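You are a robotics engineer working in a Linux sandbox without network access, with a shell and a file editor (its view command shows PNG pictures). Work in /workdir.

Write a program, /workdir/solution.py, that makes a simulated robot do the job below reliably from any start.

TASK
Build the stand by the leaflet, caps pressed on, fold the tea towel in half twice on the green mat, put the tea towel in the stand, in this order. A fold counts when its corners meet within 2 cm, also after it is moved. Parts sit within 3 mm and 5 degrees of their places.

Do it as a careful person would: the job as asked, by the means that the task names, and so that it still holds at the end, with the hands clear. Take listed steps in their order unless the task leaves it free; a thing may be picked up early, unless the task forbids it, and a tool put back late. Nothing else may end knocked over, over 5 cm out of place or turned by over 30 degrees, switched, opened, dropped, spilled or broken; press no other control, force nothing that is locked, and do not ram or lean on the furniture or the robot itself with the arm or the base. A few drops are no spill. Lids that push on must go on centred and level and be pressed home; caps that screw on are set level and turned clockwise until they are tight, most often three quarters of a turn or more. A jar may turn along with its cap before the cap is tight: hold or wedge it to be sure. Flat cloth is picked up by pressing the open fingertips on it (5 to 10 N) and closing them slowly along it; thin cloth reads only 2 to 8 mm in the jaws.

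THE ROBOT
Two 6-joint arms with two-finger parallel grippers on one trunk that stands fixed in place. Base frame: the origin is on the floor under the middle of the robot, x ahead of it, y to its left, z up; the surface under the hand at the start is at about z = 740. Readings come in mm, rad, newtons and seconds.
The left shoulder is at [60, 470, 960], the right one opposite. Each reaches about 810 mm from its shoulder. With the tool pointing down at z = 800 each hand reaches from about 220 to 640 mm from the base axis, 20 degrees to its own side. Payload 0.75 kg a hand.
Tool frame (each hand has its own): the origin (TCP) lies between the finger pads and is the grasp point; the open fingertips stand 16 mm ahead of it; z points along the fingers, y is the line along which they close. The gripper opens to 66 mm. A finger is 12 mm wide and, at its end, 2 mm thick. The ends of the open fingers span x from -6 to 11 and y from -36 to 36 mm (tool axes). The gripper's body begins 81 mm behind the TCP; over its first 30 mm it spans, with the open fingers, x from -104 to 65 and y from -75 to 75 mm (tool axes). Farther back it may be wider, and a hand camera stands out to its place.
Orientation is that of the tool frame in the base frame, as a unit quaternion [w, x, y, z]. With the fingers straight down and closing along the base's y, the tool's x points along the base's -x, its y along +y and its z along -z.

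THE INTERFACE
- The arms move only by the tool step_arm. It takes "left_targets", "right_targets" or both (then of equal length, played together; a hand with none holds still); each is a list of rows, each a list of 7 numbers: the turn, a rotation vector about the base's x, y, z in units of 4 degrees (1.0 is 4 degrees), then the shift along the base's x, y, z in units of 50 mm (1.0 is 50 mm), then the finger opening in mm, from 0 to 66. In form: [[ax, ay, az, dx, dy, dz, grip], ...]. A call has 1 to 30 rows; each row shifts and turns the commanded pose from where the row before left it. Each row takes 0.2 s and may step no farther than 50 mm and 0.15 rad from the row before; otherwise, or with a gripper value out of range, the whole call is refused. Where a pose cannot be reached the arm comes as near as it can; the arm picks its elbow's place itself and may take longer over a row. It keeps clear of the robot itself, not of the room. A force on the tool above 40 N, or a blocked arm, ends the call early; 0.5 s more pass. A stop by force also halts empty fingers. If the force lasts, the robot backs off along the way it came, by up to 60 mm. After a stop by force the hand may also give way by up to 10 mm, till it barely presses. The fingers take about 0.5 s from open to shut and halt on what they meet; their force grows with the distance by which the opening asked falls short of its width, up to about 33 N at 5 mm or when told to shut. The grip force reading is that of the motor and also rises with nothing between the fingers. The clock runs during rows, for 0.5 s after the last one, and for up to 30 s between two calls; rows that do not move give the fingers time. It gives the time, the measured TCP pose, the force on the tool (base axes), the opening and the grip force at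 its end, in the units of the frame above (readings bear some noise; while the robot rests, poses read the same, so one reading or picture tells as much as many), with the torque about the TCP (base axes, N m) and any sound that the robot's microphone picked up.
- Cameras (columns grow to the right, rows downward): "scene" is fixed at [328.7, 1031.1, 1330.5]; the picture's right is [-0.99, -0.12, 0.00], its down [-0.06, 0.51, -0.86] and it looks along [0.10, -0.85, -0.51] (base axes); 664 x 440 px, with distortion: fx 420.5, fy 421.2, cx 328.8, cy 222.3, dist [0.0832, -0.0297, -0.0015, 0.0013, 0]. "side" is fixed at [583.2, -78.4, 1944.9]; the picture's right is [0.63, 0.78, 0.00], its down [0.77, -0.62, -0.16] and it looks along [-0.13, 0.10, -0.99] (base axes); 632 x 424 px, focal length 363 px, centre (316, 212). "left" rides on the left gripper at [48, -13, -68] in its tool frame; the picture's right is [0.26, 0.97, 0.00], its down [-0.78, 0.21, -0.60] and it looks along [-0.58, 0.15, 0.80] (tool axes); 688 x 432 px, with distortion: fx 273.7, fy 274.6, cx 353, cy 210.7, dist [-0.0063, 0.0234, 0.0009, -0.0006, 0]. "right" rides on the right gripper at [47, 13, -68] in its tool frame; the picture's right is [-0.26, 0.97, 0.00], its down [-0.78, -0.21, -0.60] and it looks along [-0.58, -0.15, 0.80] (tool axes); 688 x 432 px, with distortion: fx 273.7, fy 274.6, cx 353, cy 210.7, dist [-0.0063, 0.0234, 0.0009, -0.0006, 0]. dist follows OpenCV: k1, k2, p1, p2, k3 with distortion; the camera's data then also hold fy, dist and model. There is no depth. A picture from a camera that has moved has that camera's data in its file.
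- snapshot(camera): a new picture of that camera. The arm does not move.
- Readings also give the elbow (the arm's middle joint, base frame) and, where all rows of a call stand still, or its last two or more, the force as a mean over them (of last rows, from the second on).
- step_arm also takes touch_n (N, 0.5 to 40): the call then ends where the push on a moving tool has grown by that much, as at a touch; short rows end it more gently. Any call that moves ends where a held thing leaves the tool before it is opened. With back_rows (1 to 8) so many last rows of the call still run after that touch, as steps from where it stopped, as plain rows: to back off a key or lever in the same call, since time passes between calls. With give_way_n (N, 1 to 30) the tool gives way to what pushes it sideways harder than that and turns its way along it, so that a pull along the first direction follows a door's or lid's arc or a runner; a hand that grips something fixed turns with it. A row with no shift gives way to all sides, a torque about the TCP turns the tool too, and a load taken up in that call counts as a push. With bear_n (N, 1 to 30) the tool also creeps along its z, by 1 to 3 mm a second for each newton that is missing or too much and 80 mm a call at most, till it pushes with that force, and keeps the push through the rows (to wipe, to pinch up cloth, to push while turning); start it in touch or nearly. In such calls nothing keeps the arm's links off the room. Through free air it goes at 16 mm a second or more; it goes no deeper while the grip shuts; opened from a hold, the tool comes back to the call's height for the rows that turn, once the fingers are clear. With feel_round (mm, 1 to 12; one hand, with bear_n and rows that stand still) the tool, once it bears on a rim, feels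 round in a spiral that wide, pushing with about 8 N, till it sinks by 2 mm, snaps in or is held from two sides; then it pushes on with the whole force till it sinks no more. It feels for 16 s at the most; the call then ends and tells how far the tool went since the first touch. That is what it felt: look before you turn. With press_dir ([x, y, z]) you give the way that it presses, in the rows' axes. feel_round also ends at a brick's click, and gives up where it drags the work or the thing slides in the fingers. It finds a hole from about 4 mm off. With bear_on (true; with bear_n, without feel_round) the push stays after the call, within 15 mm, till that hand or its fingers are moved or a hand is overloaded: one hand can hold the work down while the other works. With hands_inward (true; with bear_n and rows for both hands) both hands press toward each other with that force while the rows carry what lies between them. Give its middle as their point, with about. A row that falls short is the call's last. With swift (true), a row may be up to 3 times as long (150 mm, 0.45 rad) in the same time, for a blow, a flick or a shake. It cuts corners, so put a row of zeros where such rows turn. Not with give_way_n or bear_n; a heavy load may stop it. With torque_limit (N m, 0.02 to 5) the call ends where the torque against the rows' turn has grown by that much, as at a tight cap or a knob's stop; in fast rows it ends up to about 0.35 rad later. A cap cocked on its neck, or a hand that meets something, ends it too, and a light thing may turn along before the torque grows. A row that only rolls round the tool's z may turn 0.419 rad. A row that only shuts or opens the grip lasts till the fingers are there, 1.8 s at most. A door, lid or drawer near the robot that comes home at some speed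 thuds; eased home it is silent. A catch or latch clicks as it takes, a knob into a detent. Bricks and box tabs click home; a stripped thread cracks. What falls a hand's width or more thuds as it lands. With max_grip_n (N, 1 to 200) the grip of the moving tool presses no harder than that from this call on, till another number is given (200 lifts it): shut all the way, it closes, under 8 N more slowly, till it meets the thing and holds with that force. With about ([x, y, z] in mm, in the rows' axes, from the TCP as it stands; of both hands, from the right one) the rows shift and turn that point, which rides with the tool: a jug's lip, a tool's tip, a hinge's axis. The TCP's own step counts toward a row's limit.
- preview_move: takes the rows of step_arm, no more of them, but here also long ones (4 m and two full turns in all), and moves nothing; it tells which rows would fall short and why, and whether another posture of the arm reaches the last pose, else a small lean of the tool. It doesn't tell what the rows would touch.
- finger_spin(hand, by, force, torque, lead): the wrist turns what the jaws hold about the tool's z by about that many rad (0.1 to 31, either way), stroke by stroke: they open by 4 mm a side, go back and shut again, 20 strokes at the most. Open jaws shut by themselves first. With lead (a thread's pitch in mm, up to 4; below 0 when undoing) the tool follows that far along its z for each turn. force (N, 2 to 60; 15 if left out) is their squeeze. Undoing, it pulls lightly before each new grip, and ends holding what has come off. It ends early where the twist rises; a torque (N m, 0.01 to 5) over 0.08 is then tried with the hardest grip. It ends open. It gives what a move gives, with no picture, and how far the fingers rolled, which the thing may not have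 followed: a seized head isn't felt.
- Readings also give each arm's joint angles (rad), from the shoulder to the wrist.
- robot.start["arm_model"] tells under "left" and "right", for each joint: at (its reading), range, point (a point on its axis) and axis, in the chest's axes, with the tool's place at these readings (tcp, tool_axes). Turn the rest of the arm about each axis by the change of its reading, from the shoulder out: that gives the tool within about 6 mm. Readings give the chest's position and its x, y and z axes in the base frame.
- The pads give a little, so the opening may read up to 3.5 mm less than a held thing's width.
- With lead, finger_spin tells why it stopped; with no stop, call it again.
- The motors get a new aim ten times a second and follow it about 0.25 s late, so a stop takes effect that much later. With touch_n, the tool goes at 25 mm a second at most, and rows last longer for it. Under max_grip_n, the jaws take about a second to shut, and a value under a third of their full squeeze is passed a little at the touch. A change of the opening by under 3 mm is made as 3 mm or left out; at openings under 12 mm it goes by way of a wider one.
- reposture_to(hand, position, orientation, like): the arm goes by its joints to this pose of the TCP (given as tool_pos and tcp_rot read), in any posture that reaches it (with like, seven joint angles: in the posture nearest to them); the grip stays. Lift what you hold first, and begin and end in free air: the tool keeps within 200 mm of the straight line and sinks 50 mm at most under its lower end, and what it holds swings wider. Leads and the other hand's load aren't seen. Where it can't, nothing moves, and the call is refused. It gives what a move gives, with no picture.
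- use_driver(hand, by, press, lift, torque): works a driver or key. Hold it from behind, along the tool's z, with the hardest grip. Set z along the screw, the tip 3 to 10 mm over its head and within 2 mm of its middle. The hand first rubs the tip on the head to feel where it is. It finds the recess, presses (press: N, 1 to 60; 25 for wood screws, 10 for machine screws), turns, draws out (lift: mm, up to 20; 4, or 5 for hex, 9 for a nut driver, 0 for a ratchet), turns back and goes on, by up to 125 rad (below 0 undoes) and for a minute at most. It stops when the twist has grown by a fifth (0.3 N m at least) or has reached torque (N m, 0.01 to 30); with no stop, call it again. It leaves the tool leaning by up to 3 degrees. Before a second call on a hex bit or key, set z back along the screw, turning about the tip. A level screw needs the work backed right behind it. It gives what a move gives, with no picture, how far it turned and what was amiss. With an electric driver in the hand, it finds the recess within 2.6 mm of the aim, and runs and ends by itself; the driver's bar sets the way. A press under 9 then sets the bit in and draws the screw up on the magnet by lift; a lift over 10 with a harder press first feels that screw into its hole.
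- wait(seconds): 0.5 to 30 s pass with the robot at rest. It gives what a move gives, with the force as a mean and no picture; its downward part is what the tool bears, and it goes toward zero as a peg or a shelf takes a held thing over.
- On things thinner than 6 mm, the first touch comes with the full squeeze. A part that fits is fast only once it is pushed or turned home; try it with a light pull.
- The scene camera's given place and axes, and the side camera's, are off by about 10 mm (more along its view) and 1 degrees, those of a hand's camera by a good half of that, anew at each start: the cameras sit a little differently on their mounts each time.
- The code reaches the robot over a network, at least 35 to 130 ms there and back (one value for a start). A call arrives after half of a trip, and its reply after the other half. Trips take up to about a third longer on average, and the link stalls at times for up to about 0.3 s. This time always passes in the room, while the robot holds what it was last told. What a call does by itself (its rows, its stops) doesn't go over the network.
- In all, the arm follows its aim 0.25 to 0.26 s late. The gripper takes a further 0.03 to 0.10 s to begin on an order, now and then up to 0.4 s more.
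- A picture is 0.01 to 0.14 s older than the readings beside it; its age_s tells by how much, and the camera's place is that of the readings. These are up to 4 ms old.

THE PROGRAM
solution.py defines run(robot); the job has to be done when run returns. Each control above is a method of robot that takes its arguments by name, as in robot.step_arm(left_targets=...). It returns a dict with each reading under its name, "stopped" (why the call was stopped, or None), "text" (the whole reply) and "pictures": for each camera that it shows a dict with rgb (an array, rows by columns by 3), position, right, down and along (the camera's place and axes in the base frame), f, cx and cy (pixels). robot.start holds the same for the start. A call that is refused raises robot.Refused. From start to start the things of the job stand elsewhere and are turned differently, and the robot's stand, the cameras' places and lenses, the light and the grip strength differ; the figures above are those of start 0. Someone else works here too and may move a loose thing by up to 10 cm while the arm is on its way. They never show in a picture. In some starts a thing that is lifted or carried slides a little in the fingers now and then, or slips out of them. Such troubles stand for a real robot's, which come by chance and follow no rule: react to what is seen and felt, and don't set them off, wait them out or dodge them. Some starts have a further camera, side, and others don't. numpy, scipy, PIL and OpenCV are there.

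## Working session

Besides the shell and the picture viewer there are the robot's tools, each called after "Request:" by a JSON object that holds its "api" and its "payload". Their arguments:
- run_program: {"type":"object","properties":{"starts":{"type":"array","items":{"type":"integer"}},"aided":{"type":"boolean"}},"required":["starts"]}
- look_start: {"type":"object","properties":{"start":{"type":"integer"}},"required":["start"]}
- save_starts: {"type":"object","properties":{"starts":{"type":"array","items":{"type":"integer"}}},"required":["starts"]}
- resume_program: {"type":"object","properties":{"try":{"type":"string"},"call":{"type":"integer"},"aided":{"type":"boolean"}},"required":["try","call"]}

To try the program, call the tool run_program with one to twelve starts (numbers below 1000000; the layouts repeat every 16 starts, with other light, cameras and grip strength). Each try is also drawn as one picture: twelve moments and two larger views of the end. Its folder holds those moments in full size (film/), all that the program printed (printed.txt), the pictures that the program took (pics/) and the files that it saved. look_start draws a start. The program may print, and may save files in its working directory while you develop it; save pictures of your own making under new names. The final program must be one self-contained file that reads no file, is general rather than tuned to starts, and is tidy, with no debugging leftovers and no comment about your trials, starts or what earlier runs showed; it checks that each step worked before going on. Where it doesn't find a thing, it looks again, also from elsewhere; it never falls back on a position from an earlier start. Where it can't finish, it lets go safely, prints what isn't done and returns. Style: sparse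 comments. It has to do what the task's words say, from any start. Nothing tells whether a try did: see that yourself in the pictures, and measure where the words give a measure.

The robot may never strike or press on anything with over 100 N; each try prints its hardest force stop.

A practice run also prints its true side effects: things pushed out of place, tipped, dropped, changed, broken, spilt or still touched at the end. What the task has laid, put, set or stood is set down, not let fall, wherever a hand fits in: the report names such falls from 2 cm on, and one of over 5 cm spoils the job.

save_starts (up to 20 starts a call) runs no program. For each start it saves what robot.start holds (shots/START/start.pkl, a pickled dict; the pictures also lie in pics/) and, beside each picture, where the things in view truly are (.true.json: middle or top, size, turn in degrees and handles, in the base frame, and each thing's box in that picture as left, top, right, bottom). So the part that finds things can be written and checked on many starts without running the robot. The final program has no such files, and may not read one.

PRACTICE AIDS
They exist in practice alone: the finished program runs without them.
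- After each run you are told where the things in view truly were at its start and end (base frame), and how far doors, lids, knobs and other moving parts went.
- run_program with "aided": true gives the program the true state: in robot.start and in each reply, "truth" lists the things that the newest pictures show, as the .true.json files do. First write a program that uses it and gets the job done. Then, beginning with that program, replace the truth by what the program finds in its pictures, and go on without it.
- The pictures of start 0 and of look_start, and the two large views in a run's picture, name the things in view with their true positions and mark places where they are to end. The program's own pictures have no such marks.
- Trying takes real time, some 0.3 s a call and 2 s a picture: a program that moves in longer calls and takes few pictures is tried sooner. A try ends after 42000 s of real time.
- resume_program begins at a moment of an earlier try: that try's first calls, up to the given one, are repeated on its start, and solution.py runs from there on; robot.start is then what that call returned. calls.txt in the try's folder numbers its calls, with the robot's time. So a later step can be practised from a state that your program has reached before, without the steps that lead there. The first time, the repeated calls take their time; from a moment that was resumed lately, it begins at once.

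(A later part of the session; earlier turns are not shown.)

View /workdir/view/b.png

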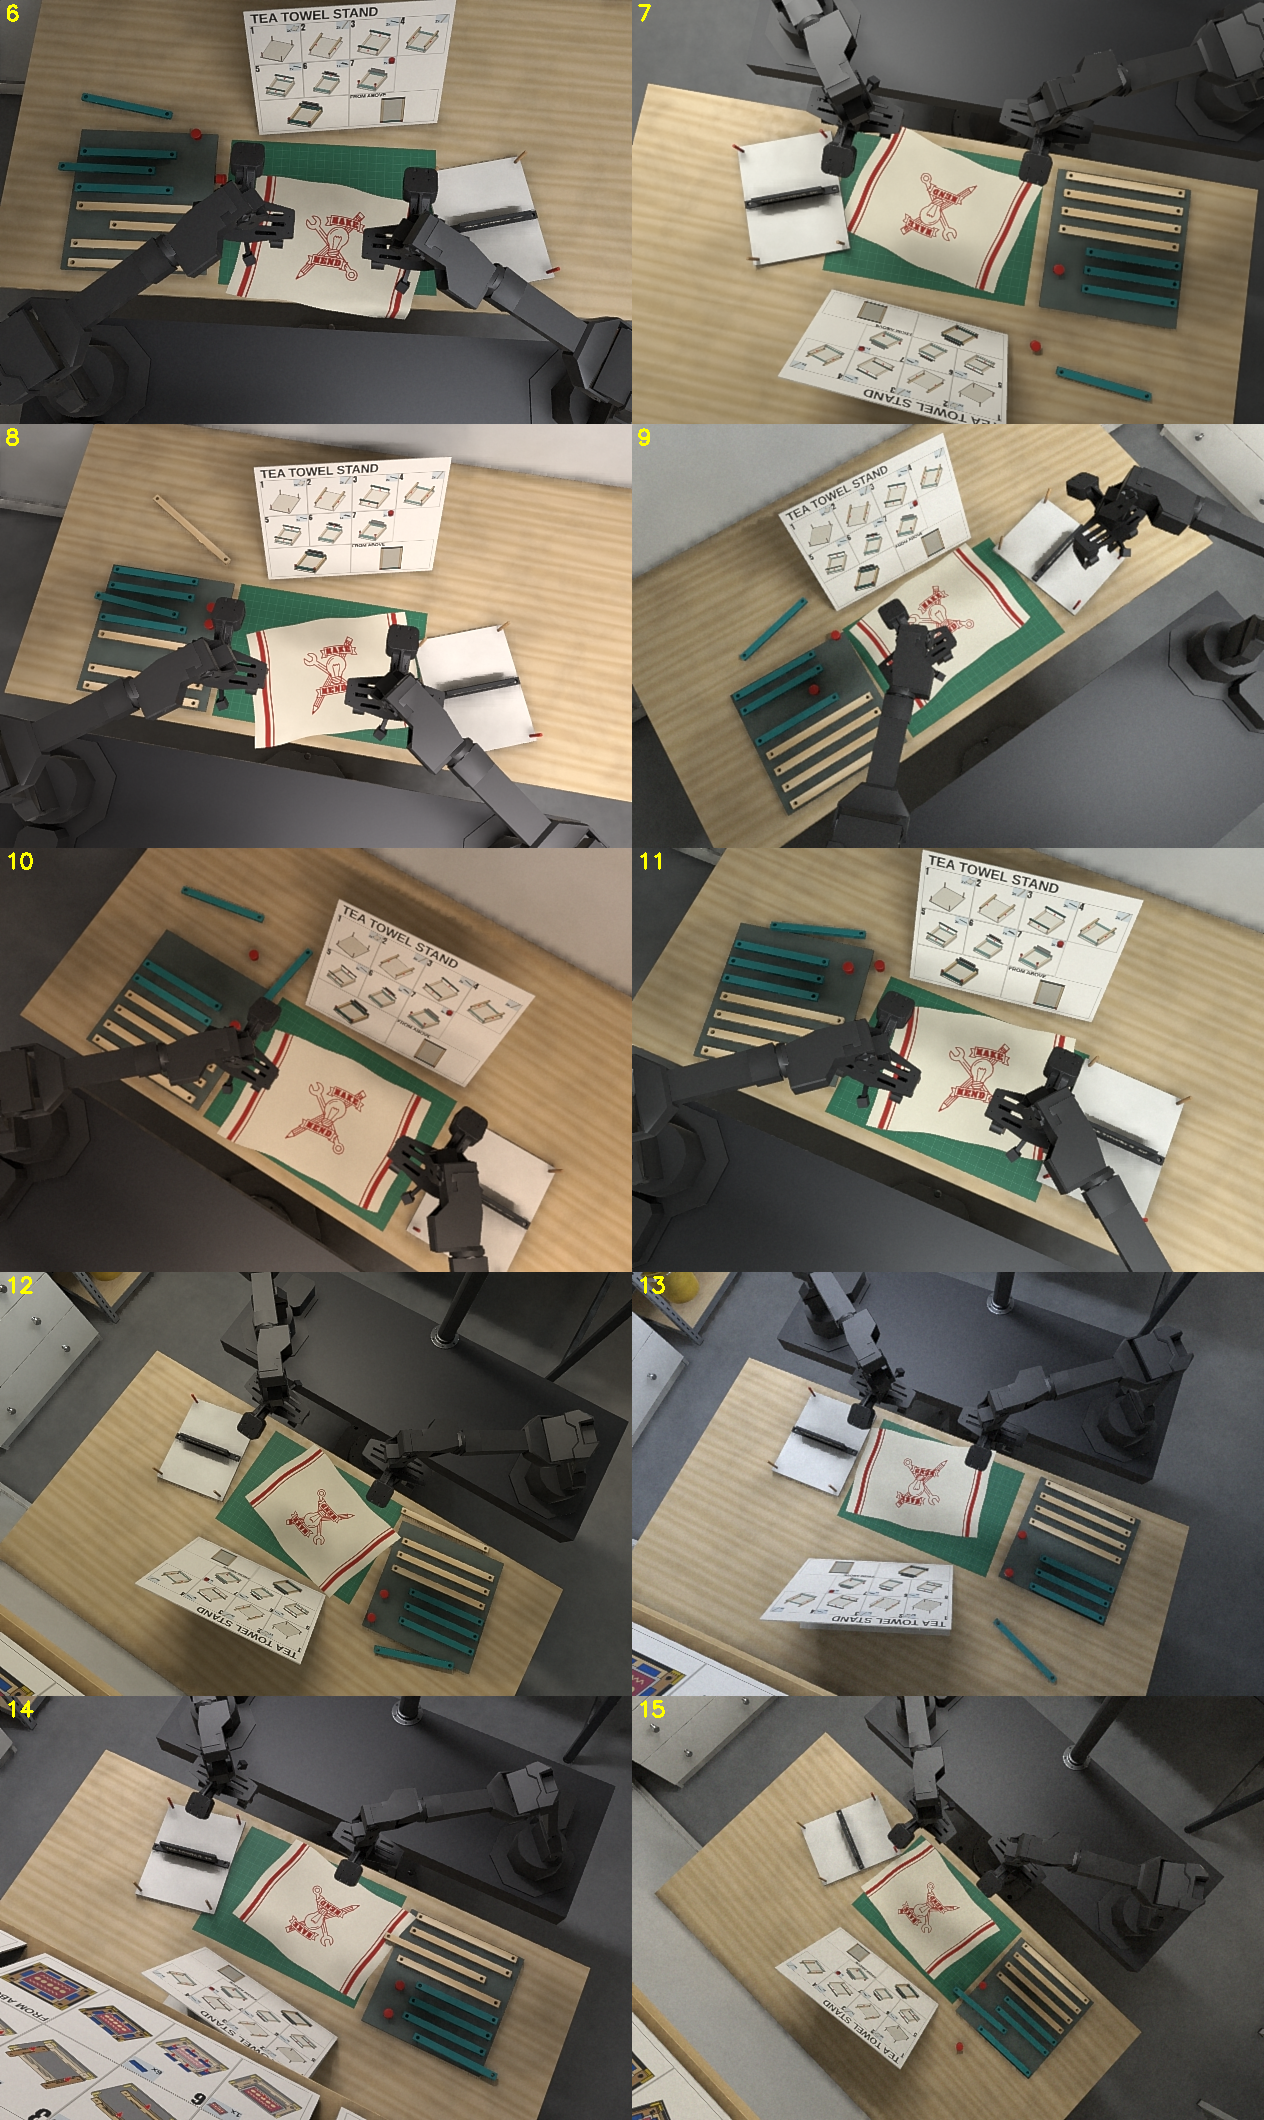

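Request:
{"api": "run_program", "payload": {"starts": [0]}}

```text
start 0: the program ran to its end; ended at 13 s after 13 calls; force stops 0; side effects: none; picture: runs/002_start0/film.png
truly, at the start (base frame, mm): stand middle [499.0, -344.0, 779.0], turned -98.0 degrees; long slat middle [328.0, 432.0, 754.0], turned -87.0 degrees; long slat middle [371.0, 435.0, 754.0], turned -87.0 degrees; long slat middle [414.0, 437.0, 754.0], turned -87.0 degrees; long slat middle [457.0, 440.0, 754.0], turned -87.0 degrees; short slat middle [497.0, 482.0, 754.0], turned -87.0 degrees; short slat middle [540.0, 484.0, 754.0], turned -87.0 degrees; short slat middle [583.0, 486.0, 754.0], turned -87.0 degrees; short slat middle [628.0, 520.0, 754.0], turned 86.0 degrees; price board middle [499.0, -344.0, 778.0], turned -98.0 degrees; dowel cap middle [514.0, 295.0, 758.0], turned -160.0 degrees; dowel cap middle [628.0, 310.0, 758.0], turned -46.0 degrees; tea towel middle [433.0, 32.0, 741.0], its own corners [[327.0, 261.0, 741.0], [262.0, -134.0, 733.0], [532.0, -190.0, 741.0], [599.0, 205.0, 741.0]], 100% lying open; green mat top [485.0, 30.0, 740.0], turned -90.0 degrees; stand top [499.0, -344.0, 752.0], turned -98.0 degrees
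truly, at the end (base frame, mm): stand middle [499.0, -344.0, 779.0], turned -98.0 degrees; long slat middle [328.0, 432.0, 754.0], turned -87.0 degrees; long slat middle [371.0, 435.0, 754.0], turned -87.0 degrees; long slat middle [414.0, 437.0, 754.0], turned -87.0 degrees; long slat middle [457.0, 440.0, 754.0], turned -87.0 degrees; short slat middle [497.0, 482.0, 754.0], turned -87.0 degrees; short slat middle [540.0, 484.0, 754.0], turned -87.0 degrees; short slat middle [583.0, 486.0, 754.0], turned -87.0 degrees; short slat middle [628.0, 520.0, 754.0], turned 86.0 degrees; price board middle [499.0, -344.0, 778.0], turned -98.0 degrees; dowel cap middle [514.0, 295.0, 758.0], turned -160.0 degrees; dowel cap middle [628.0, 310.0, 758.0], turned -46.0 degrees; tea towel middle [433.0, 32.0, 741.0], its own corners [[327.0, 261.0, 741.0], [262.0, -134.0, 733.0], [532.0, -190.0, 741.0], [599.0, 205.0, 741.0]], 100% lying open; green mat top [485.0, 30.0, 740.0], turned -90.0 degrees; stand top [499.0, -344.0, 752.0], turned -98.0 degrees; slat board middle [478.0, 441.0, 744.0], turned -87.0 degrees
position: [0.1, 0.1, 960.1]
chest axes: [[1.0, 0.0, 0.0], [0.0, 1.0, 0.0], [0.0, 0.0, 1.0]] []
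left [420, 430, 950] clock: 9.6
left_tool_pos: [267.7, 525.5, 1006.0]
left_tcp_rot: [-0.046, -0.001, 0.999, -0.009]
left_contact_force: [3.0, 1.2, 1.2]
left_moment: [-0.03, -0.05, 0.06]
left_grip_width: 65.9
left_grasp_force: 0.0
left_joint angles: [-0.255, -0.398, 0.0, 2.152, -0.007, 1.482, -0.251]
left_elbow: [0.9, 455.2, 1260.0]
right_tool_pos: [349.3, -448.9, 1057.1]
right_tcp_rot: [0.001, 0.0, 1.0, 0.008]
right_contact_force: [-1.2, 0.1, 0.1]
right_moment: [-0.01, 0.06, -0.01]
right_grip_width: 65.9
right_grasp_force: 0.2
right_joint angles: [0.063, -0.23, 0.0, 1.831, 0.016, 1.539, 0.061]
right_elbow: [50.1, -471.0, 1266.0]
left joints allow a turn about the tool's z of: [2.793, -3.316]
chest position: [0.1, 0.1, 960.1]
chest axes: [[1.0, 0.0, 0.0], [0.0, 1.0, 0.0], [0.0, 0.0, 1.0]] []
right [500, -340, 950] clock: 11.5
left_tool_pos: [267.2, 525.5, 1005.9]
left_tcp_rot: [-0.046, 0.0, 0.999, -0.009]
left_contact_force: [3.8, -0.1, 0.8]
left_moment: [0.0, -0.02, 0.07]
left_grip_width: 65.9
left_grasp_force: 0.0
left_joint angles: [-0.255, -0.4, 0.0, 2.154, -0.007, 1.482, -0.253]
left_elbow: [-0.0, 453.8, 1259.9]
right_tool_pos: [493.0, -343.3, 951.3]
right_tcp_rot: [-0.007, 0.001, 1.0, 0.006]
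right_contact_force: [-4.6, -2.3, -0.5]
right_moment: [0.01, 0.1, 0.05]
right_grip_width: 65.9
right_grasp_force: 0.1
right_joint angles: [0.278, 0.358, 0.0, 1.445, 0.017, 1.347, 0.276]
right_elbow: [214.9, -426.1, 1220.0]
right joints allow a turn about the tool's z of: [2.793, -3.316]
chest position: [0.1, 0.1, 960.1]
chest axes: [[1.0, 0.0, 0.0], [0.0, 1.0, 0.0], [0.0, 0.0, 1.0]] []
right [500, -340, 870] clock: 12.5
left_tool_pos: [267.2, 525.5, 1005.9]
left_tcp_rot: [-0.046, 0.0, 0.999, -0.009]
left_contact_force: [2.6, 0.0, 1.7]
left_moment: [-0.03, -0.08, 0.1]
left_grip_width: 65.9
left_grasp_force: 0.0
left_joint angles: [-0.255, -0.4, 0.0, 2.154, -0.007, 1.482, -0.253]
left_elbow: [-0.0, 453.8, 1259.9]
right_tool_pos: [499.4, -341.5, 874.7]
right_tcp_rot: [0.0, 0.003, 1.0, 0.008]
right_contact_force: [1.5, -0.3, 0.8]
right_moment: [0.02, 0.03, -0.03]
right_grip_width: 65.9
right_grasp_force: 0.0
right_joint angles: [0.278, 0.456, 0.0, 1.557, 0.016, 1.124, 0.276]
right_elbow: [238.1, -419.0, 1202.9]
right joints allow a turn about the tool's z of: [2.793, -3.316]
chest position: [0.1, 0.1, 960.1]
chest axes: [[1.0, 0.0, 0.0], [0.0, 1.0, 0.0], [0.0, 0.0, 1.0]] []
```

```bash
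cd /workdir/runs/002_start0; ls . pics film; cat calls.txt | cut -c1-300; grep -v -e right_ -e chest printed.txt | head -70
```

```text
.:
calls.txt
film
film.png
pics
printed.txt
solution.py

film:
00_0s.png
01_0s.png
02_5s.png
03_5s.png
04_5s.png
05_5s.png
06_11s.png
07_11s.png
08_11s.png
09_11s.png
10_13s.png
11_13s.png

pics:
000_left.json
000_left.png
000_right.json
000_right.png
000_scene.json
000_scene.png
000_side.json
000_side.png
003_left.json
003_left.png
006_left.json
006_left.png
008_left.json
008_left.png
010_left.json
010_left.png
013_right.json
013_right.png
015_right.json
015_right.png
1 2.6 s step_arm
2 4.4 s step_arm
3 4.5 s snapshot
4 5.5 s step_arm
5 5.6 s snapshot
6 7.1 s step_arm
7 7.2 s snapshot
8 9.6 s step_arm
9 9.7 s snapshot
10 11.5 s step_arm
11 11.6 s snapshot
12 12.5 s step_arm
13 12.6 s snapshot
right [350, -450, 1050] clock: 2.6
left_tool_pos: [322.9, 143.0, 1042.8]
left_tcp_rot: [-0.008, 0.002, 1.0, 0.009]
left_contact_force: [-0.2, 0.6, -1.2]
left_moment: [0.0, -0.03, 0.0]
left_grip_width: 65.9
left_grasp_force: 0.1
left_joint angles: [0.894, 0.222, 0.0, 1.339, 0.002, 1.604, 0.888]
left_elbow: [138.0, 373.0, 1239.1]
right joints allow a turn about the tool's z of: [2.967, -2.967]
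left [560, -40, 1000] clock: 4.4
left_tool_pos: [434.1, 56.6, 1011.4]
left_tcp_rot: [0.032, 0.004, 0.999, 0.007]
left_contact_force: [3.5, -3.3, 0.5]
left_moment: [-0.04, -0.01, -0.02]
left_grip_width: 65.9
left_grasp_force: 0.0
left_joint angles: [0.855, 0.897, 0.0, 0.3, -0.061, 1.913, 0.826]
left_elbow: [237.9, 265.0, 1101.0]
left hand out of reach, approached as far as the arm can: row 4 (row 4: the arm is stretched; short by 13.0 mm and 0.0 rad)
left joints allow a turn about the tool's z of: [3.84, -2.094]
left [600, -40, 960] clock: 5.5
left_tool_pos: [444.5, 60.0, 1007.1]
left_tcp_rot: [0.039, 0.001, 0.999, 0.001]
left_contact_force: [1.4, -2.2, 1.8]
left_moment: [0.02, -0.03, 0.05]
left_grip_width: 65.9
left_grasp_force: 0.0
left_joint angles: [0.838, 0.897, 0.0, 0.316, -0.061, 1.88, 0.817]
left_elbow: [242.0, 268.0, 1101.1]
left hand out of reach, approached as far as the arm can: row 1 (row 1: the arm is stretched; short by 9.0 mm and 0.0 rad)
left joints allow a turn about the tool's z of: [3.84, -2.094]
left [600, 120, 960] clock: 7.1
left_tool_pos: [445.2, 219.3, 1002.7]
left_tcp_rot: [0.033, -0.001, 0.999, 0.003]
left_contact_force: [4.6, -2.9, 2.1]
left_moment: [0.04, 0.03, 0.06]
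left_grip_width: 65.9
left_grasp_force: 0.0
left_joint angles: [0.595, 0.318, 0.0, 1.335, -0.042, 1.438, 0.6]
left_elbow: [184.0, 386.0, 1226.1]
left joints allow a turn about the tool's z of: [3.665, -2.443]
left [420, 430, 950] clock: 9.6
left_tool_pos: [267.7, 525.5, 1006.0]
left_tcp_rot: [-0.046, -0.001, 0.999, -0.009]
left_contact_force: [3.0, 1.2, 1.2]
left_moment: [-0.03, -0.05, 0.06]
left_grip_width: 65.9
left_grasp_force: 0.0
left_joint angles: [-0.255, -0.398, 0.0, 2.152, -0.007, 1.482, -0.251]
left_elbow: [0.9, 455.2, 1260.0]
left joints allow a turn about the tool's z of: [2.793, -3.316]
right [500, -340, 950] clock: 11.5
left_tool_pos: [267.2, 525.5, 1005.9]
left_tcp_rot: [-0.046, 0.0, 0.999, -0.009]
left_contact_force: [3.8, -0.1, 0.8]
left_moment: [0.0, -0.02, 0.07]
left_grip_width: 65.9
left_grasp_force: 0.0
left_joint angles: [-0.255, -0.4, 0.0, 2.154, -0.007, 1.482, -0.253]
left_elbow: [-0.0, 453.8, 1259.9]
right joints allow a turn about the tool's z of: [2.793, -3.316]
right [500, -340, 870] clock: 12.5
left_tool_pos: [267.2, 525.5, 1005.9]
left_tcp_rot: [-0.046, 0.0, 0.999, -0.009]
left_contact_force: [2.6, 0.0, 1.7]
left_moment: [-0.03, -0.08, 0.1]
left_grip_width: 65.9
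left_grasp_force: 0.0
left_joint angles: [-0.255, -0.4, 0.0, 2.154, -0.007, 1.482, -0.253]
```

```bash
cd /workdir/runs/002_start0; python3 -c "
import cv2,numpy as np
a=[cv2.imread('pics/'+n+'.png') for n in ['006_left','008_left','013_right','015_right']]
cv2.imwrite('/workdir/view/a.png',np.vstack([np.hstack(a[:2]),np.hstack(a[2:])]))
"
```

```text
(no output)
```

View /workdir/view/a.png

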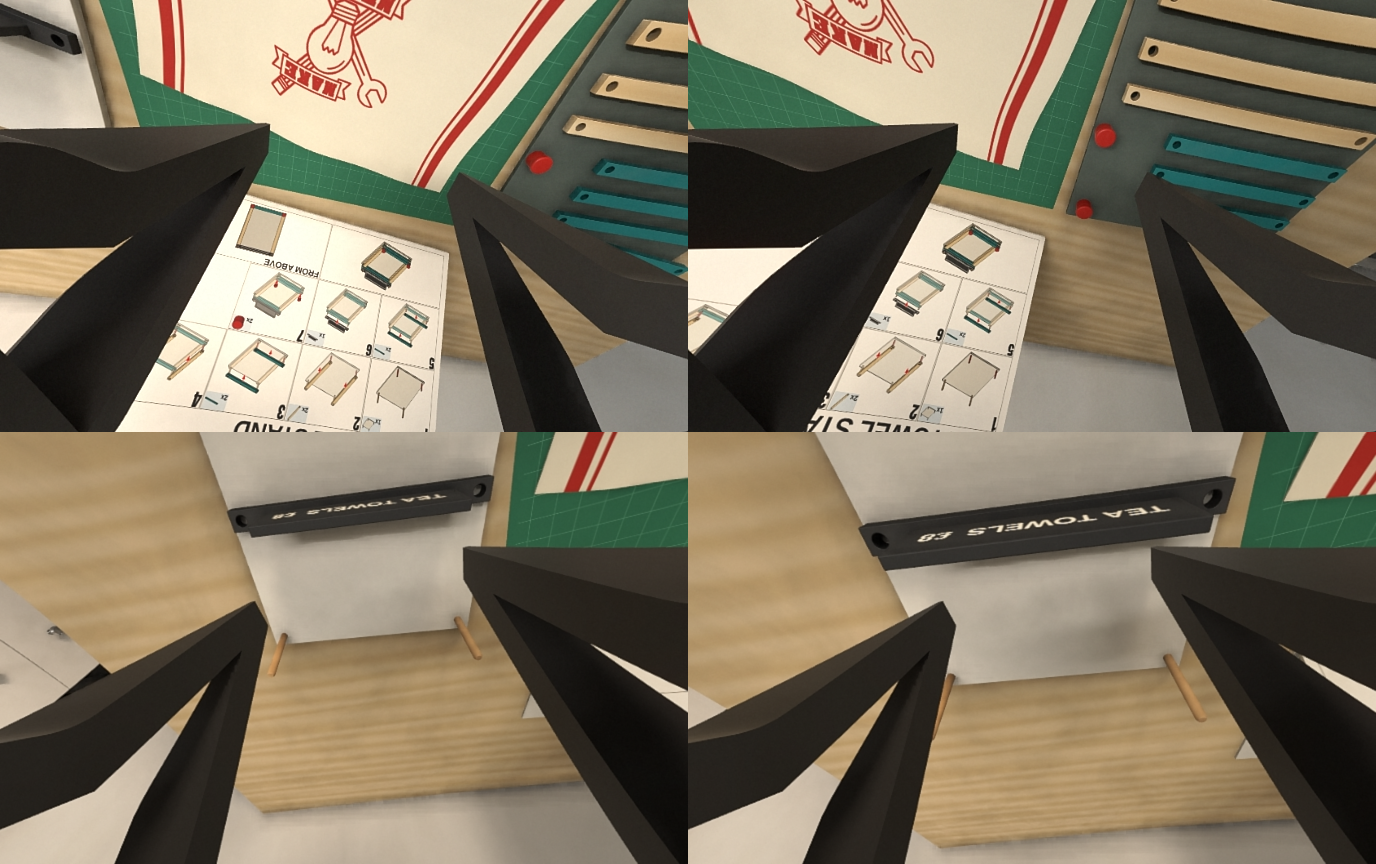

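```bash
cd /workdir; cat > dev/kin.py <<'E'
import numpy as np
from scipy.spatial.transform import Rotation as Rot

def rot(axis, deg):
    return Rot.from_euler(axis, deg, degrees=True).as_matrix()

DOWN = np.diag([-1.0, 1.0, -1.0])
J = [0, 1, 3, 4, 5, 6]

class Kin:
    def __init__(s, start, h):
        m = start['arm_model'][h]
        c = np.array(start['chest position'])
        s.q0 = np.array(m['at'])[J]
        s.rng = np.array(m['range'])[J]
        s.pt = np.array(m['point'])[J] + c
        s.ax = np.array(m['axis'])[J]
        s.ax /= np.linalg.norm(s.ax, axis=1)[:, None]
        s.p0 = np.array(m['tcp']) + c
        s.R0 = Rot.from_matrix(np.array(m['tool_axes']).T).as_matrix()
    def fk(s, q, full=False):
        R = np.eye(3); t = np.zeros(3); P = []; A = []
        for i in range(6):
            P.append(R @ s.pt[i] + t); A.append(R @ s.ax[i])
            Ri = Rot.from_rotvec(s.ax[i] * (q[i] - s.q0[i])).as_matrix()
            t = t + R @ (s.pt[i] - Ri @ s.pt[i]); R = R @ Ri
        p = R @ s.p0 + t
        if full: return p, R @ s.R0, np.array(P), np.array(A)
        return p, R @ s.R0
    def jac(s, q):
        p, R, P, A = s.fk(q, True)
        return p, R, np.vstack([np.cross(A, p - P).T, A.T])
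    def ik(s, p, R, q=None):
        q = (s.q0 if q is None else np.array(q)).copy()
        for _ in range(60):
            pc, Rc, Jm = s.jac(q)
            e = np.r_[p - pc, 200 * Rot.from_matrix(R @ Rc.T).as_rotvec()]
            if np.linalg.norm(e) < 0.05: break
            Jm[3:] *= 200
            d = np.linalg.solve(Jm.T @ Jm + 30 * np.eye(6), Jm.T @ e)
            q = np.clip(q + d * min(1, 0.4 / np.abs(d).max()), s.rng[:, 0], s.rng[:, 1])
        return q, np.linalg.norm(e)
E
cat > dev/base0.py <<'E'
import pickle
class Bot:
    def __init__(s, robot):
        s.robot = robot; s.r = robot.start; s.log = []
        s.cmd = {h: s.pose(h) for h in ('left', 'right')}
        s.grip = {h: 66 for h in s.cmd}
        s.f = open('log.txt', 'w')
    def say(s, *a):
        print(*a, file=s.f, flush=True)
    def pose(s, h):
        q = s.r[h + '_tcp_rot']
        return np.array(s.r[h + '_tool_pos'], float), Rot.from_quat([q[1], q[2], q[3], q[0]]).as_matrix()
    def keep(s, r, tag):
        s.log.append((tag, {k: v for k, v in r.items() if k != 'pictures'}, {h: s.cmd[h] for h in s.cmd}))
    def go(s, h, p, R=None, g=None, step=40, hold=0, **kw):
        p0, R0 = s.cmd[h]
        R = R0 if R is None else R
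        if g is not None: s.grip[h] = g
        d = np.array(p) - p0
        rv = Rot.from_matrix(R @ R0.T).as_rotvec()
        n = int(max(1, np.ceil(np.linalg.norm(d) / step), np.ceil(np.linalg.norm(rv) / 0.14)))
        row = list(np.degrees(rv) / 4 / n) + list(d / 50 / n) + [s.grip[h]]
        s.r = s.robot.step_arm(**{h + '_targets': [row] * n + [[0] * 6 + [s.grip[h]]] * hold}, **kw)
        s.cmd[h] = (np.array(p, float), R)
        pm, Rm = s.pose(h)
        s.keep(s.r, 'go')
        s.say(h, 't', s.r['clock'], 'cmd', np.round(p, 1), 'err', np.round(pm - p, 1), np.round(np.degrees(Rot.from_matrix(Rm @ R.T).as_rotvec()), 1), 'F', s.r[h + '_contact_force'], 'g', s.r[h + '_grip_width'], s.r[h + '_grasp_force'], s.r['stopped'] or '', 'REACH' if 'reach' in s.r['text'] else '')
        return s.r
    def snap(s, cam, tag=''):
        r = s.robot.snapshot(camera=cam)
        pic = r['pictures'][cam]
        s.log.append(('snap', cam, tag, pic, {k: v for k, v in s.r.items() if k != 'pictures'}, r.get('truth')))
        return pic
    def save(s):
        pickle.dump(s.log, open('log.pkl', 'wb'))
E
cat > dev/t1.py <<'E'
import pickle,sys; sys.path.insert(0,'dev')
from kin import *
d=pickle.load(open('shots/0/start.pkl','rb'))
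for h in ('left','right'):
    k=Kin(d,h); print(k.fk(k.q0), d[h+'_tool_pos']); print(k.fk(np.zeros(6),True))
k=Kin(d,'left')
for p,pit,yaw in [((600,120,930),-50,-25),((620,60,930),-55,-30),((620,0,930),-60,-35),((620,150,1000),-50,-20),((560,100,870),-50,-20)]:
    R=rot('z',yaw)@rot('y',pit)@DOWN
    print(p,R[:,2].round(2),k.ik(np.array(p),R))
E
python3 dev/t1.py
```

```text
(array([ 323.2,  143. , 1042.8]), array([[-0.99989065,  0.00407025, -0.01421664],
       [ 0.00383011,  0.99985023,  0.01687761],
       [ 0.0142832 ,  0.01682131, -0.99975649]])) [323.1, 142.9, 1042.7]
(array([ 119.67376184,  470.09201372, 1759.87914869]), array([[ 9.99999192e-01,  1.04836583e-03, -7.18307127e-04],
       [-1.04842253e-03,  9.99999447e-01, -7.85641532e-05],
       [ 7.18224366e-04,  7.93171791e-05,  9.99999739e-01]]), array([[  60.1       ,  470.1       ,  912.1       ],
       [  60.1       ,  470.1       ,  960.1       ],
       [ 119.6575042 ,  470.09407753, 1260.11967212],
       [ 119.6488068 ,  470.10661736, 1460.12667141],
       [ 119.74444492,  470.11297476, 1560.12917545],
       [ 119.79293893,  470.10298127, 1664.85685827]]), array([[ 0.00000000e+00,  0.00000000e+00, -1.00000000e+00],
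       [ 7.07312269e-05,  9.99999997e-01,  0.00000000e+00],
       [ 7.07312269e-05,  9.99999997e-01, -6.07907059e-18],
       [-5.58799370e-05,  1.52134322e-05, -9.99999998e-01],
       [ 1.21451670e-04,  9.99999990e-01,  6.70080894e-05],
       [-6.59202258e-05,  5.92357548e-05, -9.99999996e-01]]))
(array([ 275. ,  -88.9, 1069.5]), array([[-0.99993459, -0.00340474, -0.01091853],
       [-0.00319612,  0.99981308, -0.01906781],
       [ 0.01098141, -0.01903166, -0.99975857]])) [275.0, -89.0, 1069.3]
(array([ 119.63177316, -469.84411089, 1759.71414496]), array([[ 9.99999366e-01, -8.54541389e-04, -7.33409926e-04],
       [ 8.54587849e-04,  9.99999633e-01,  6.30378371e-05],
       [ 7.33355788e-04, -6.36645603e-05,  9.99999729e-01]]), array([[  60.1       , -469.9       ,  912.        ],
       [  60.1       , -469.9       ,  960.1       ],
       [ 119.68039877, -469.90164902, 1260.1016268 ],
       [ 119.69450881, -469.84525975, 1460.11096813],
       [ 119.74540333, -469.84167751, 1560.06589496],
       [ 119.73784713, -469.85990963, 1664.79186886]]), array([[ 0.00000000e+00,  0.00000000e+00,  1.00000000e+00],
       [-2.60306687e-05,  1.00000000e+00,  0.00000000e+00],
       [-2.60306687e-05,  1.00000000e+00,  1.50742148e-17],
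       [ 6.05761735e-05,  9.47166189e-06,  9.99999998e-01],
       [ 3.30460444e-05,  9.99999999e-01, -2.98530669e-05],
       [ 4.76373055e-05,  3.49709363e-05,  9.99999998e-01]]))
(600, 120, 930) [ 0.69 -0.32 -0.64] (array([ 0.61839095,  0.59037175,  1.3834428 , -0.43765668,  0.33347349,
        0.53329068]), np.float64(0.005672755230324493))
(620, 60, 930) [ 0.71 -0.41 -0.57] (array([ 0.66557064,  0.74559262,  1.14885931, -0.38458292,  0.31429896,
        0.44840501]), np.float64(0.0003099936628265628))
(620, 0, 930) [ 0.71 -0.5  -0.5 ] (array([ 0.72552784,  0.87739601,  0.94966304, -0.3565367 ,  0.28811909,
        0.39966165]), np.float64(0.001699101881615962))
(620, 150, 1000) [ 0.72 -0.26 -0.64] (array([ 0.57181793,  0.52242678,  1.25603291, -0.3419411 ,  0.52912596,
        0.44191533]), np.float64(0.0003536271210994643))
(560, 100, 870) [ 0.72 -0.26 -0.64] (array([ 0.72874819,  0.64270403,  1.51492923, -1.1072837 ,  0.32288558,
        1.33610217]), np.float64(0.02023318749059686))
```

```bash
cd /workdir; cat > dev/tri.py <<'E'
import pickle,numpy as np,cv2
def ray(p,uv):
    K=np.array([[p['f'],0,p['cx']],[0,p.get('fy',p['f']),p['cy']],[0,0,1]])
    n=cv2.undistortPoints(np.array([[uv]],float),K,np.array(p.get('dist',np.zeros(5)),float))[0,0]
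    v=n[0]*np.array(p['right'])+n[1]*np.array(p['down'])+np.array(p['along'])
    return np.array(p['position']),v/np.linalg.norm(v)
def tri(rs):
    A=sum(np.eye(3)-np.outer(v,v) for o,v in rs); b=sum((np.eye(3)-np.outer(v,v))@o for o,v in rs)
    return np.linalg.solve(A,b)
if __name__=='__main__':
    d=pickle.load(open('shots/0/start.pkl','rb'))['pictures']
    for a,b in [((111,155),(486,276)),((219,114),(349,371)),((265,188),(316,306)),((201,270),(420,237))]:
        print(tri([ray(d['scene'],a),ray(d['side'],b)]))
E
python3 dev/tri.py
```

```text
[866.92204094 259.33151486 995.3335055 ]
[ 814.35084882 -172.84129222  959.93525208]
[ 667.89896498 -144.77896876  736.20674328]
[715.15479143 271.5942525  722.18442042]
```

```bash
cd /workdir; cat > dev/e2.py <<'E'
def run(robot):
    b = Bot(robot)
    import os; b.say(os.getcwd(), os.listdir('.'), __file__ if '__file__' in globals() else None)
    R = rot('z', -10) @ rot('y', -55) @ DOWN
    b.go('left', (520, 200, 1000), R)
    for p in [(690, 200, 985), (680, 100, 985), (640, 100, 910), (640, 190, 910), (600, 150, 850)]:
        b.go('left', p, R); b.snap('left')
    b.go('left', (450, 350, 1000), DOWN)
    R = rot('z', 10) @ rot('y', -55) @ DOWN
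    b.go('right', (520, -150, 1000), R)
    for p in [(660, -110, 985), (660, -20, 985), (620, -10, 910), (570, -50, 850)]:
        b.go('right', p, R); b.snap('right')
    b.say(robot.preview_move(right_targets=[[0,0,0,1,0,0,66]]))
    b.save()
E
cat dev/kin.py dev/base0.py dev/e2.py > solution.py
```

```text
(no output)
```

Request:
{"api": "run_program", "payload": {"starts": [0]}}

```text
start 0: the program ran to its end; ended at 19 s after 22 calls; force stops 0; side effects: none; picture: runs/003_start0/film.png
truly, at the start (base frame, mm): stand middle [499.0, -344.0, 779.0], turned -98.0 degrees; long slat middle [328.0, 432.0, 754.0], turned -87.0 degrees; long slat middle [371.0, 435.0, 754.0], turned -87.0 degrees; long slat middle [414.0, 437.0, 754.0], turned -87.0 degrees; long slat middle [457.0, 440.0, 754.0], turned -87.0 degrees; short slat middle [497.0, 482.0, 754.0], turned -87.0 degrees; short slat middle [540.0, 484.0, 754.0], turned -87.0 degrees; short slat middle [583.0, 486.0, 754.0], turned -87.0 degrees; short slat middle [628.0, 520.0, 754.0], turned 86.0 degrees; price board middle [499.0, -344.0, 778.0], turned -98.0 degrees; dowel cap middle [514.0, 295.0, 758.0], turned -160.0 degrees; dowel cap middle [628.0, 310.0, 758.0], turned -46.0 degrees; tea towel middle [433.0, 32.0, 741.0], its own corners [[327.0, 261.0, 741.0], [262.0, -134.0, 733.0], [532.0, -190.0, 741.0], [599.0, 205.0, 741.0]], 100% lying open; green mat top [485.0, 30.0, 740.0], turned -90.0 degrees; stand top [499.0, -344.0, 752.0], turned -98.0 degrees
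truly, at the end (base frame, mm): stand middle [499.0, -344.0, 779.0], turned -98.0 degrees; long slat middle [328.0, 432.0, 754.0], turned -87.0 degrees; long slat middle [371.0, 435.0, 754.0], turned -87.0 degrees; long slat middle [414.0, 437.0, 754.0], turned -87.0 degrees; long slat middle [457.0, 440.0, 754.0], turned -87.0 degrees; short slat middle [497.0, 482.0, 754.0], turned -87.0 degrees; short slat middle [540.0, 484.0, 754.0], turned -87.0 degrees; short slat middle [583.0, 486.0, 754.0], turned -87.0 degrees; short slat middle [628.0, 520.0, 754.0], turned 86.0 degrees; price board middle [499.0, -344.0, 778.0], turned -98.0 degrees; dowel cap middle [514.0, 295.0, 758.0], turned -160.0 degrees; dowel cap middle [628.0, 310.0, 758.0], turned -46.0 degrees; tea towel middle [433.0, 32.0, 741.0], its own corners [[327.0, 261.0, 741.0], [262.0, -134.0, 733.0], [532.0, -190.0, 741.0], [599.0, 205.0, 741.0]], 100% lying open; green mat top [485.0, 30.0, 740.0], turned -90.0 degrees; stand top [499.0, -344.0, 752.0], turned -98.0 degrees; stand leaflet middle [787.0, 54.0, 873.0], turned -96.0 degrees
```

```bash
cd /workdir/runs/003_start0; cut -c1-600 log.txt; ls pics | grep png; python3 -c "
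import cv2,numpy as np,pickle
L=[e for e in pickle.load(open('log.pkl','rb')) if e[0]=='snap']
a=[np.ascontiguousarray(e[3]['rgb'][::-1,::-1,::-1]) for e in L]
a=[a[i] for i in (0,1,2,3,5,7)]
cv2.imwrite('/workdir/view/a.png',np.vstack([np.hstack(a[i:i+2]) for i in (0,2,4)]))
"
```

```text
/workdir/runs/003_start0 ['log.txt', '.link', 'solution.py', 'printed.txt', 'pics'] solution.py
left t 2.3 cmd [ 520  200 1000] err [-1.7 -1.6  4.7] [-0.4  0.  -0.8] F [-0.2, 0.0, 1.5] g 65.9 0.0  
left t 3.9 cmd [690 200 985] err [-2.3  0.8 -7.7] [ 0.1  1.  -0.9] F [-6.4, 4.2, -0.2] g 65.9 0.0  
left t 5.2 cmd [680 100 985] err [-3.  -0.3 -9.3] [ 0.5  1.  -1.3] F [-8.8, 5.3, -0.2] g 65.9 0.0  
left t 6.4 cmd [640 100 910] err [ -2.2   4.5 -20.2] [ 0.8  1.6 -0.7] F [7.2, -5.6, -2.4] g 65.9 0.1  
left t 7.7 cmd [640 190 910] err [ -2.1  -0.4 -14.9] [ 0.5  1.3 -0.8] F [5.2, -3.2, -2.4] g 65.9 0.0  
left t 8.9 cmd [600 150 850] err [ 0.1 -1.   4.9] [-0.5  0.  -1.1] F [1.3, -0.3, 1.5] g 65.9 0.0  
left t 11.2 cmd [ 450  350 1000] err [-3.5 -1.8 -7.3] [0.  1.1 0.1] F [-0.2, -0.3, -1.8] g 65.9 0.1  
right t 13.4 cmd [ 520 -150 1000] err [-5.3  3.5  2.4] [0.6 0.4 0.7] F [0.5, -0.1, 1.0] g 65.9 0.1  
right t 14.8 cmd [ 660 -110  985] err [-6.1 -1.  -8.7] [-0.1  0.9  1. ] F [-4.9, -5.0, -0.9] g 65.9 0.1  
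right t 16.2 cmd [660 -20 985] err [ -0.8 -25.9  -8.3] [-0.1  0.9  0.7] F [-2.2, -1.7, 0.4] g 65.9 0.1  REACH
right t 17.6 cmd [620 -10 910] err [ -3.9 -28.5 -24.4] [-1.   1.8  0.6] F [7.2, 6.0, -1.7] g 65.9 0.0  
right t 18.9 cmd [570 -50 850] err [ -3.3 -32.2 -18.1] [-0.7  1.5  0.2] F [3.7, 3.8, -3.1] g 65.9 0.1  
{'stopped': None, 'text': 'every row is in reach', 'every row is in reach': '', 'pictures': {}}
000_left.png
000_right.png
000_scene.png
000_side.png
003_left.png
006_left.png
008_left.png
010_left.png
012_left.png
017_right.png
019_right.png
022_right.png
024_right.png
```

View /workdir/view/a.png

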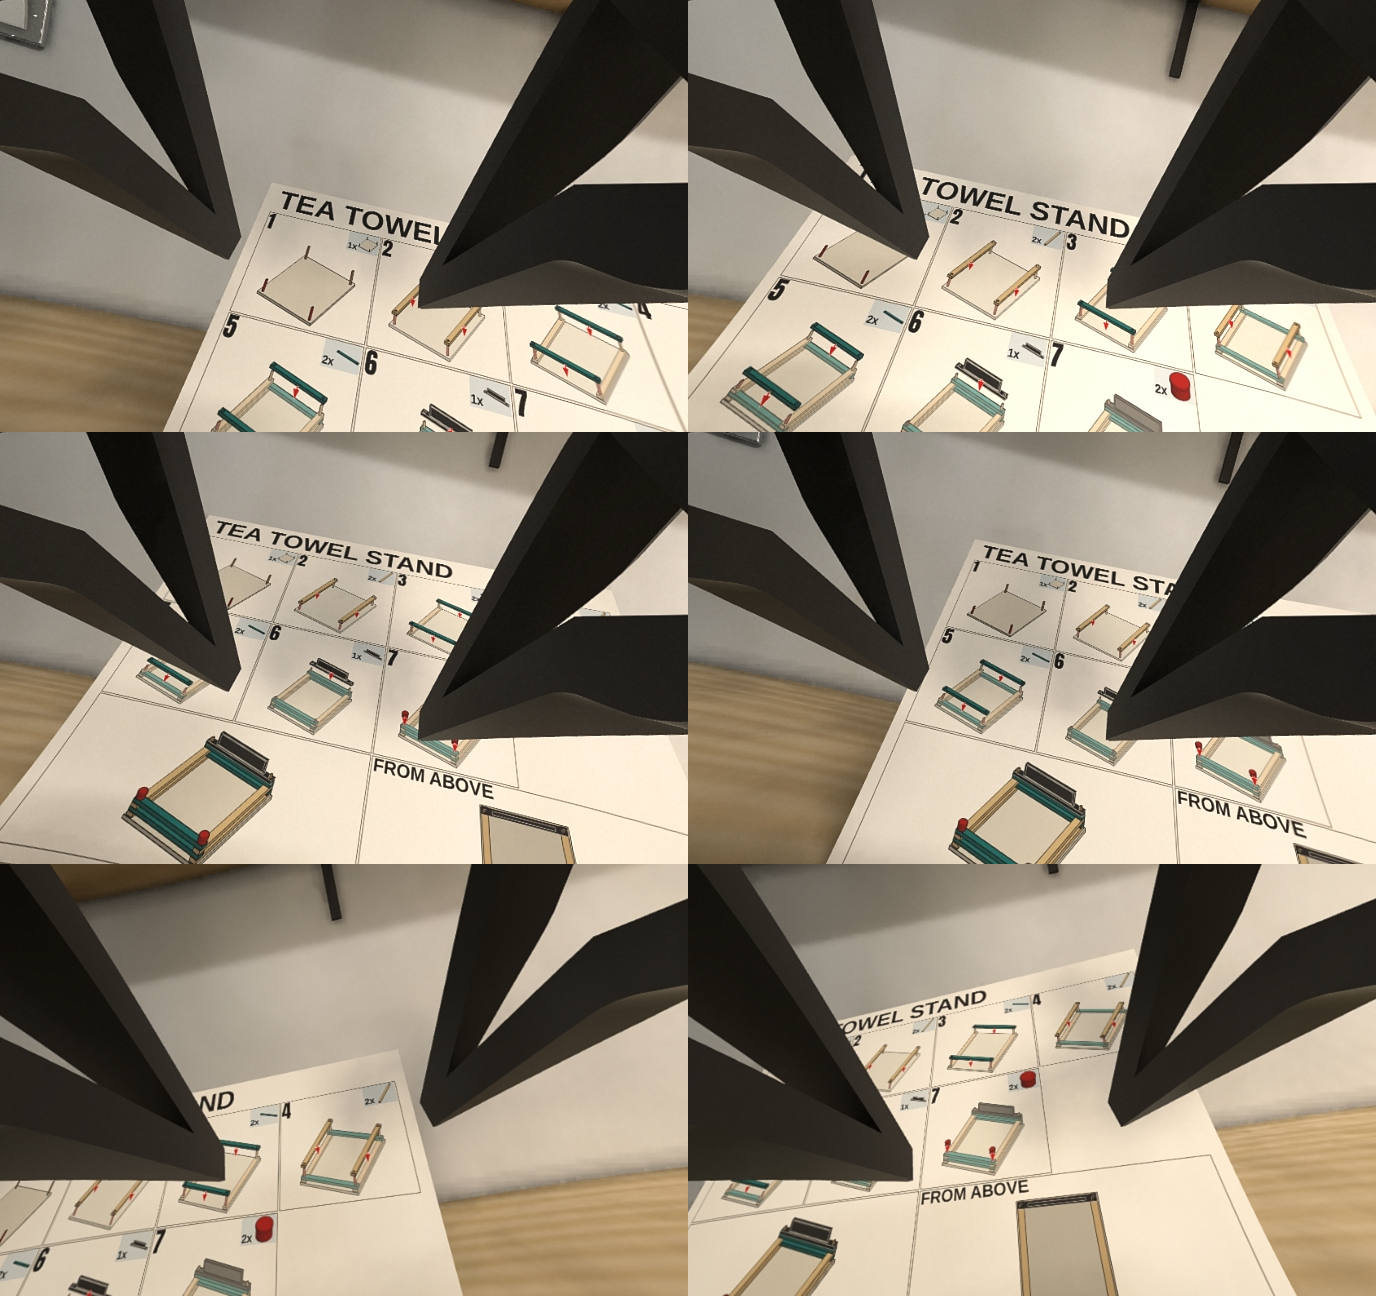

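```bash
cd /workdir/runs/003_start0; python3 -c "
import cv2,numpy as np,pickle
L=[e for e in pickle.load(open('log.pkl','rb')) if e[0]=='snap']
a=[np.ascontiguousarray(e[3]['rgb'][::-1,::-1,::-1]) for e in L]
def c(i,x,y,w=150): return cv2.resize(a[i][y:y+w,x:x+w],(450,450),interpolation=cv2.INTER_CUBIC)
cv2.imwrite('/workdir/view/a.png',np.hstack([c(0,235,200),c(2,115,270,160),c(7,225,215,120)]))
"
```

```text
(no output)
```

View /workdir/view/a.png

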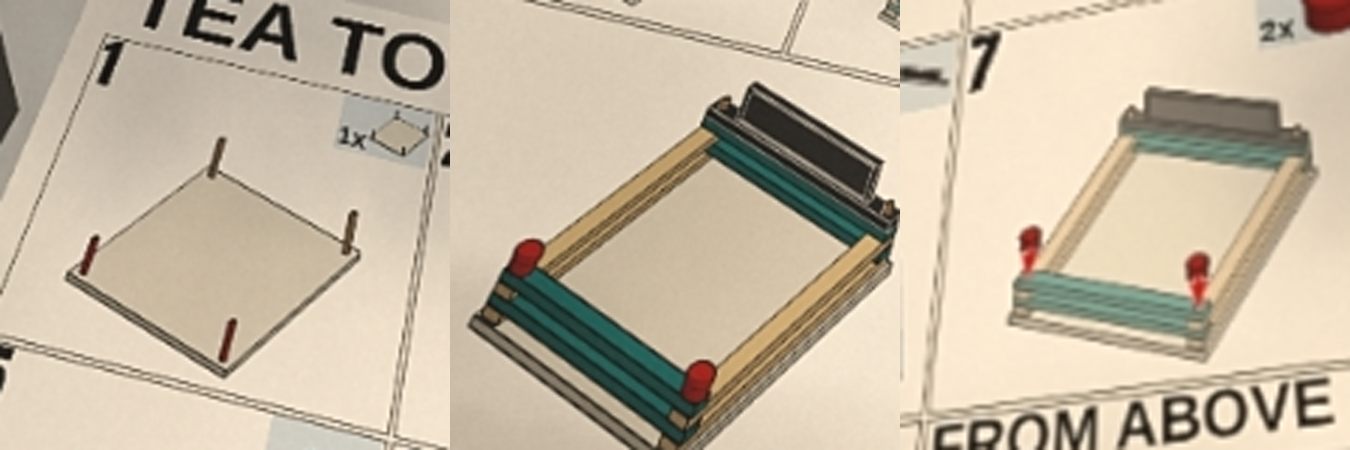

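```bash
cd /workdir
cat > dev/kin.py <<'E'
import numpy as np
from scipy.spatial.transform import Rotation as Rot

def rot(axis, deg):
    return Rot.from_euler(axis, deg, degrees=True).as_matrix()
def rz(a):
    c, s = np.cos(a), np.sin(a)
    return np.array([[c, -s, 0], [s, c, 0], [0, 0, 1]])
def ry(a):
    c, s = np.cos(a), np.sin(a)
    return np.array([[c, 0, s], [0, 1, 0], [-s, 0, c]])
DOWN = np.diag([-1.0, 1.0, -1.0])
SH = {'left': np.array([60., 470, 960]), 'right': np.array([60., -470, 960])}
SG = {'left': np.array([-1, 1, 1, -1, 1, -1]), 'right': np.ones(6)}
UP = np.array([59.6, 0, 300.]); FORE = 300.; HAND = 199.8
LIM = np.array([[-3.05, 3.05], [-1.81, 1.22], [0.035, 3.1], [-3.05, 3.05], [-1.83, 2.19], [-3.05, 3.05]])
def fk(h, q):
    R1 = rz(q[0]) @ ry(q[1]); R2 = R1 @ ry(q[2])
    R = R2 @ rz(q[3]) @ ry(q[4]) @ rz(q[5])
    return SH[h] + R1 @ UP + FORE * R2[:, 2] + HAND * R[:, 2], R
def ik(h, p, R, near=None):
    w = p - HAND * R[:, 2] - SH[h]
    a = np.arctan2(w[1], w[0]); r = np.hypot(w[0], w[1]); d = np.hypot(r, w[2]); u = np.linalg.norm(UP)
    c = (d * d - u * u - FORE * FORE) / (2 * u * FORE)
    if abs(c) > 1: return None
    b = np.arccos(c); k = np.arctan2(UP[0], UP[2])
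    q1 = np.arctan2(r, w[2]) - np.arctan2(FORE * np.sin(b), u + FORE * np.cos(b)) - k
    q2 = b + k
    M = (rz(a) @ ry(q1 + q2)).T @ R
    q4 = np.arccos(np.clip(M[2, 2], -1, 1))
    return np.array([a, q1, q2, np.arctan2(M[1, 2], M[0, 2]), q4, np.arctan2(M[2, 1], -M[2, 0])])
def joints(r, h):
    return np.array(r[h + '_joint angles'])[[0, 1, 3, 4, 5, 6]] * SG[h]
E
cat > dev/e3.py <<'E'
def run(robot):
    b = Bot(robot)
    rng = np.random.default_rng(1)
    for h, s in (('left', 1), ('right', -1)):
        o = 'right' if h == 'left' else 'left'
        b.go(o, (330, -s * 480, 1030), DOWN)
        n = 0
        while n < 36:
            p = np.array([rng.uniform(330, 560), s * rng.uniform(-40, 330), rng.uniform(870, 1000)])
            tgt = np.array([450, 30, 740]) + rng.normal(0, 40, 3) * [1, 1, 0]
            R = rot('z', rng.uniform(-60, 60) - s * 30) @ rot('x', rng.uniform(-20, 20)) @ rot('y', rng.uniform(-30, 15)) @ DOWN
            c = p + R @ [47, -13 * s, -68]; v = R.T @ (tgt - c); v /= np.linalg.norm(v)
            if v @ [-0.3, 0, 0.95] < 0.85: continue
            q = ik(h, p, R)
            if q is None or q[2] < 0.65 or q[4] < 0.4 or q[1] > 1.15: continue
            b.go(h, p, R); b.snap(h); n += 1
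            if n % 6 == 0:
                for k in range(8):
                    d = rng.normal(0, 2.5, 3)
                    b.go(h, b.cmd[h][0] + d, rot('z', rng.normal(0, 0.7)) @ b.cmd[h][1])
                b.r = robot.wait(seconds=3); b.keep(b.r, 'wait')
                b.snap(h)
        for g in (50, 35, 18, 0, 66):
            b.go(h, b.cmd[h][0], g=g, hold=3); b.snap(h, 'grip')
    b.save()
E
cat dev/kin.py dev/base0.py dev/e3.py > solution.py; python3 -c "
import sys,pickle; sys.path.insert(0,'dev')
from kin import *
d=pickle.load(open('shots/0/start.pkl','rb'))
for h in SH:
    q=joints(d,h); p,R=fk(h,q); print(p,d[h+'_tool_pos'],ik(h,p,R)-q)
"
```

```text
[ 322.4215197   142.71403217 1042.70890864] [323.1, 142.9, 1042.7] [ 1.11022302e-16  1.66533454e-16  0.00000000e+00  8.67361738e-19
 -2.22044605e-16  1.11022302e-16]
[ 274.76579215  -88.55743266 1068.8007829 ] [275.0, -89.0, 1069.3] [ 2.22044605e-16  1.66533454e-16 -6.66133815e-16 -8.04541588e-18
  4.44089210e-16  2.22044605e-16]
```

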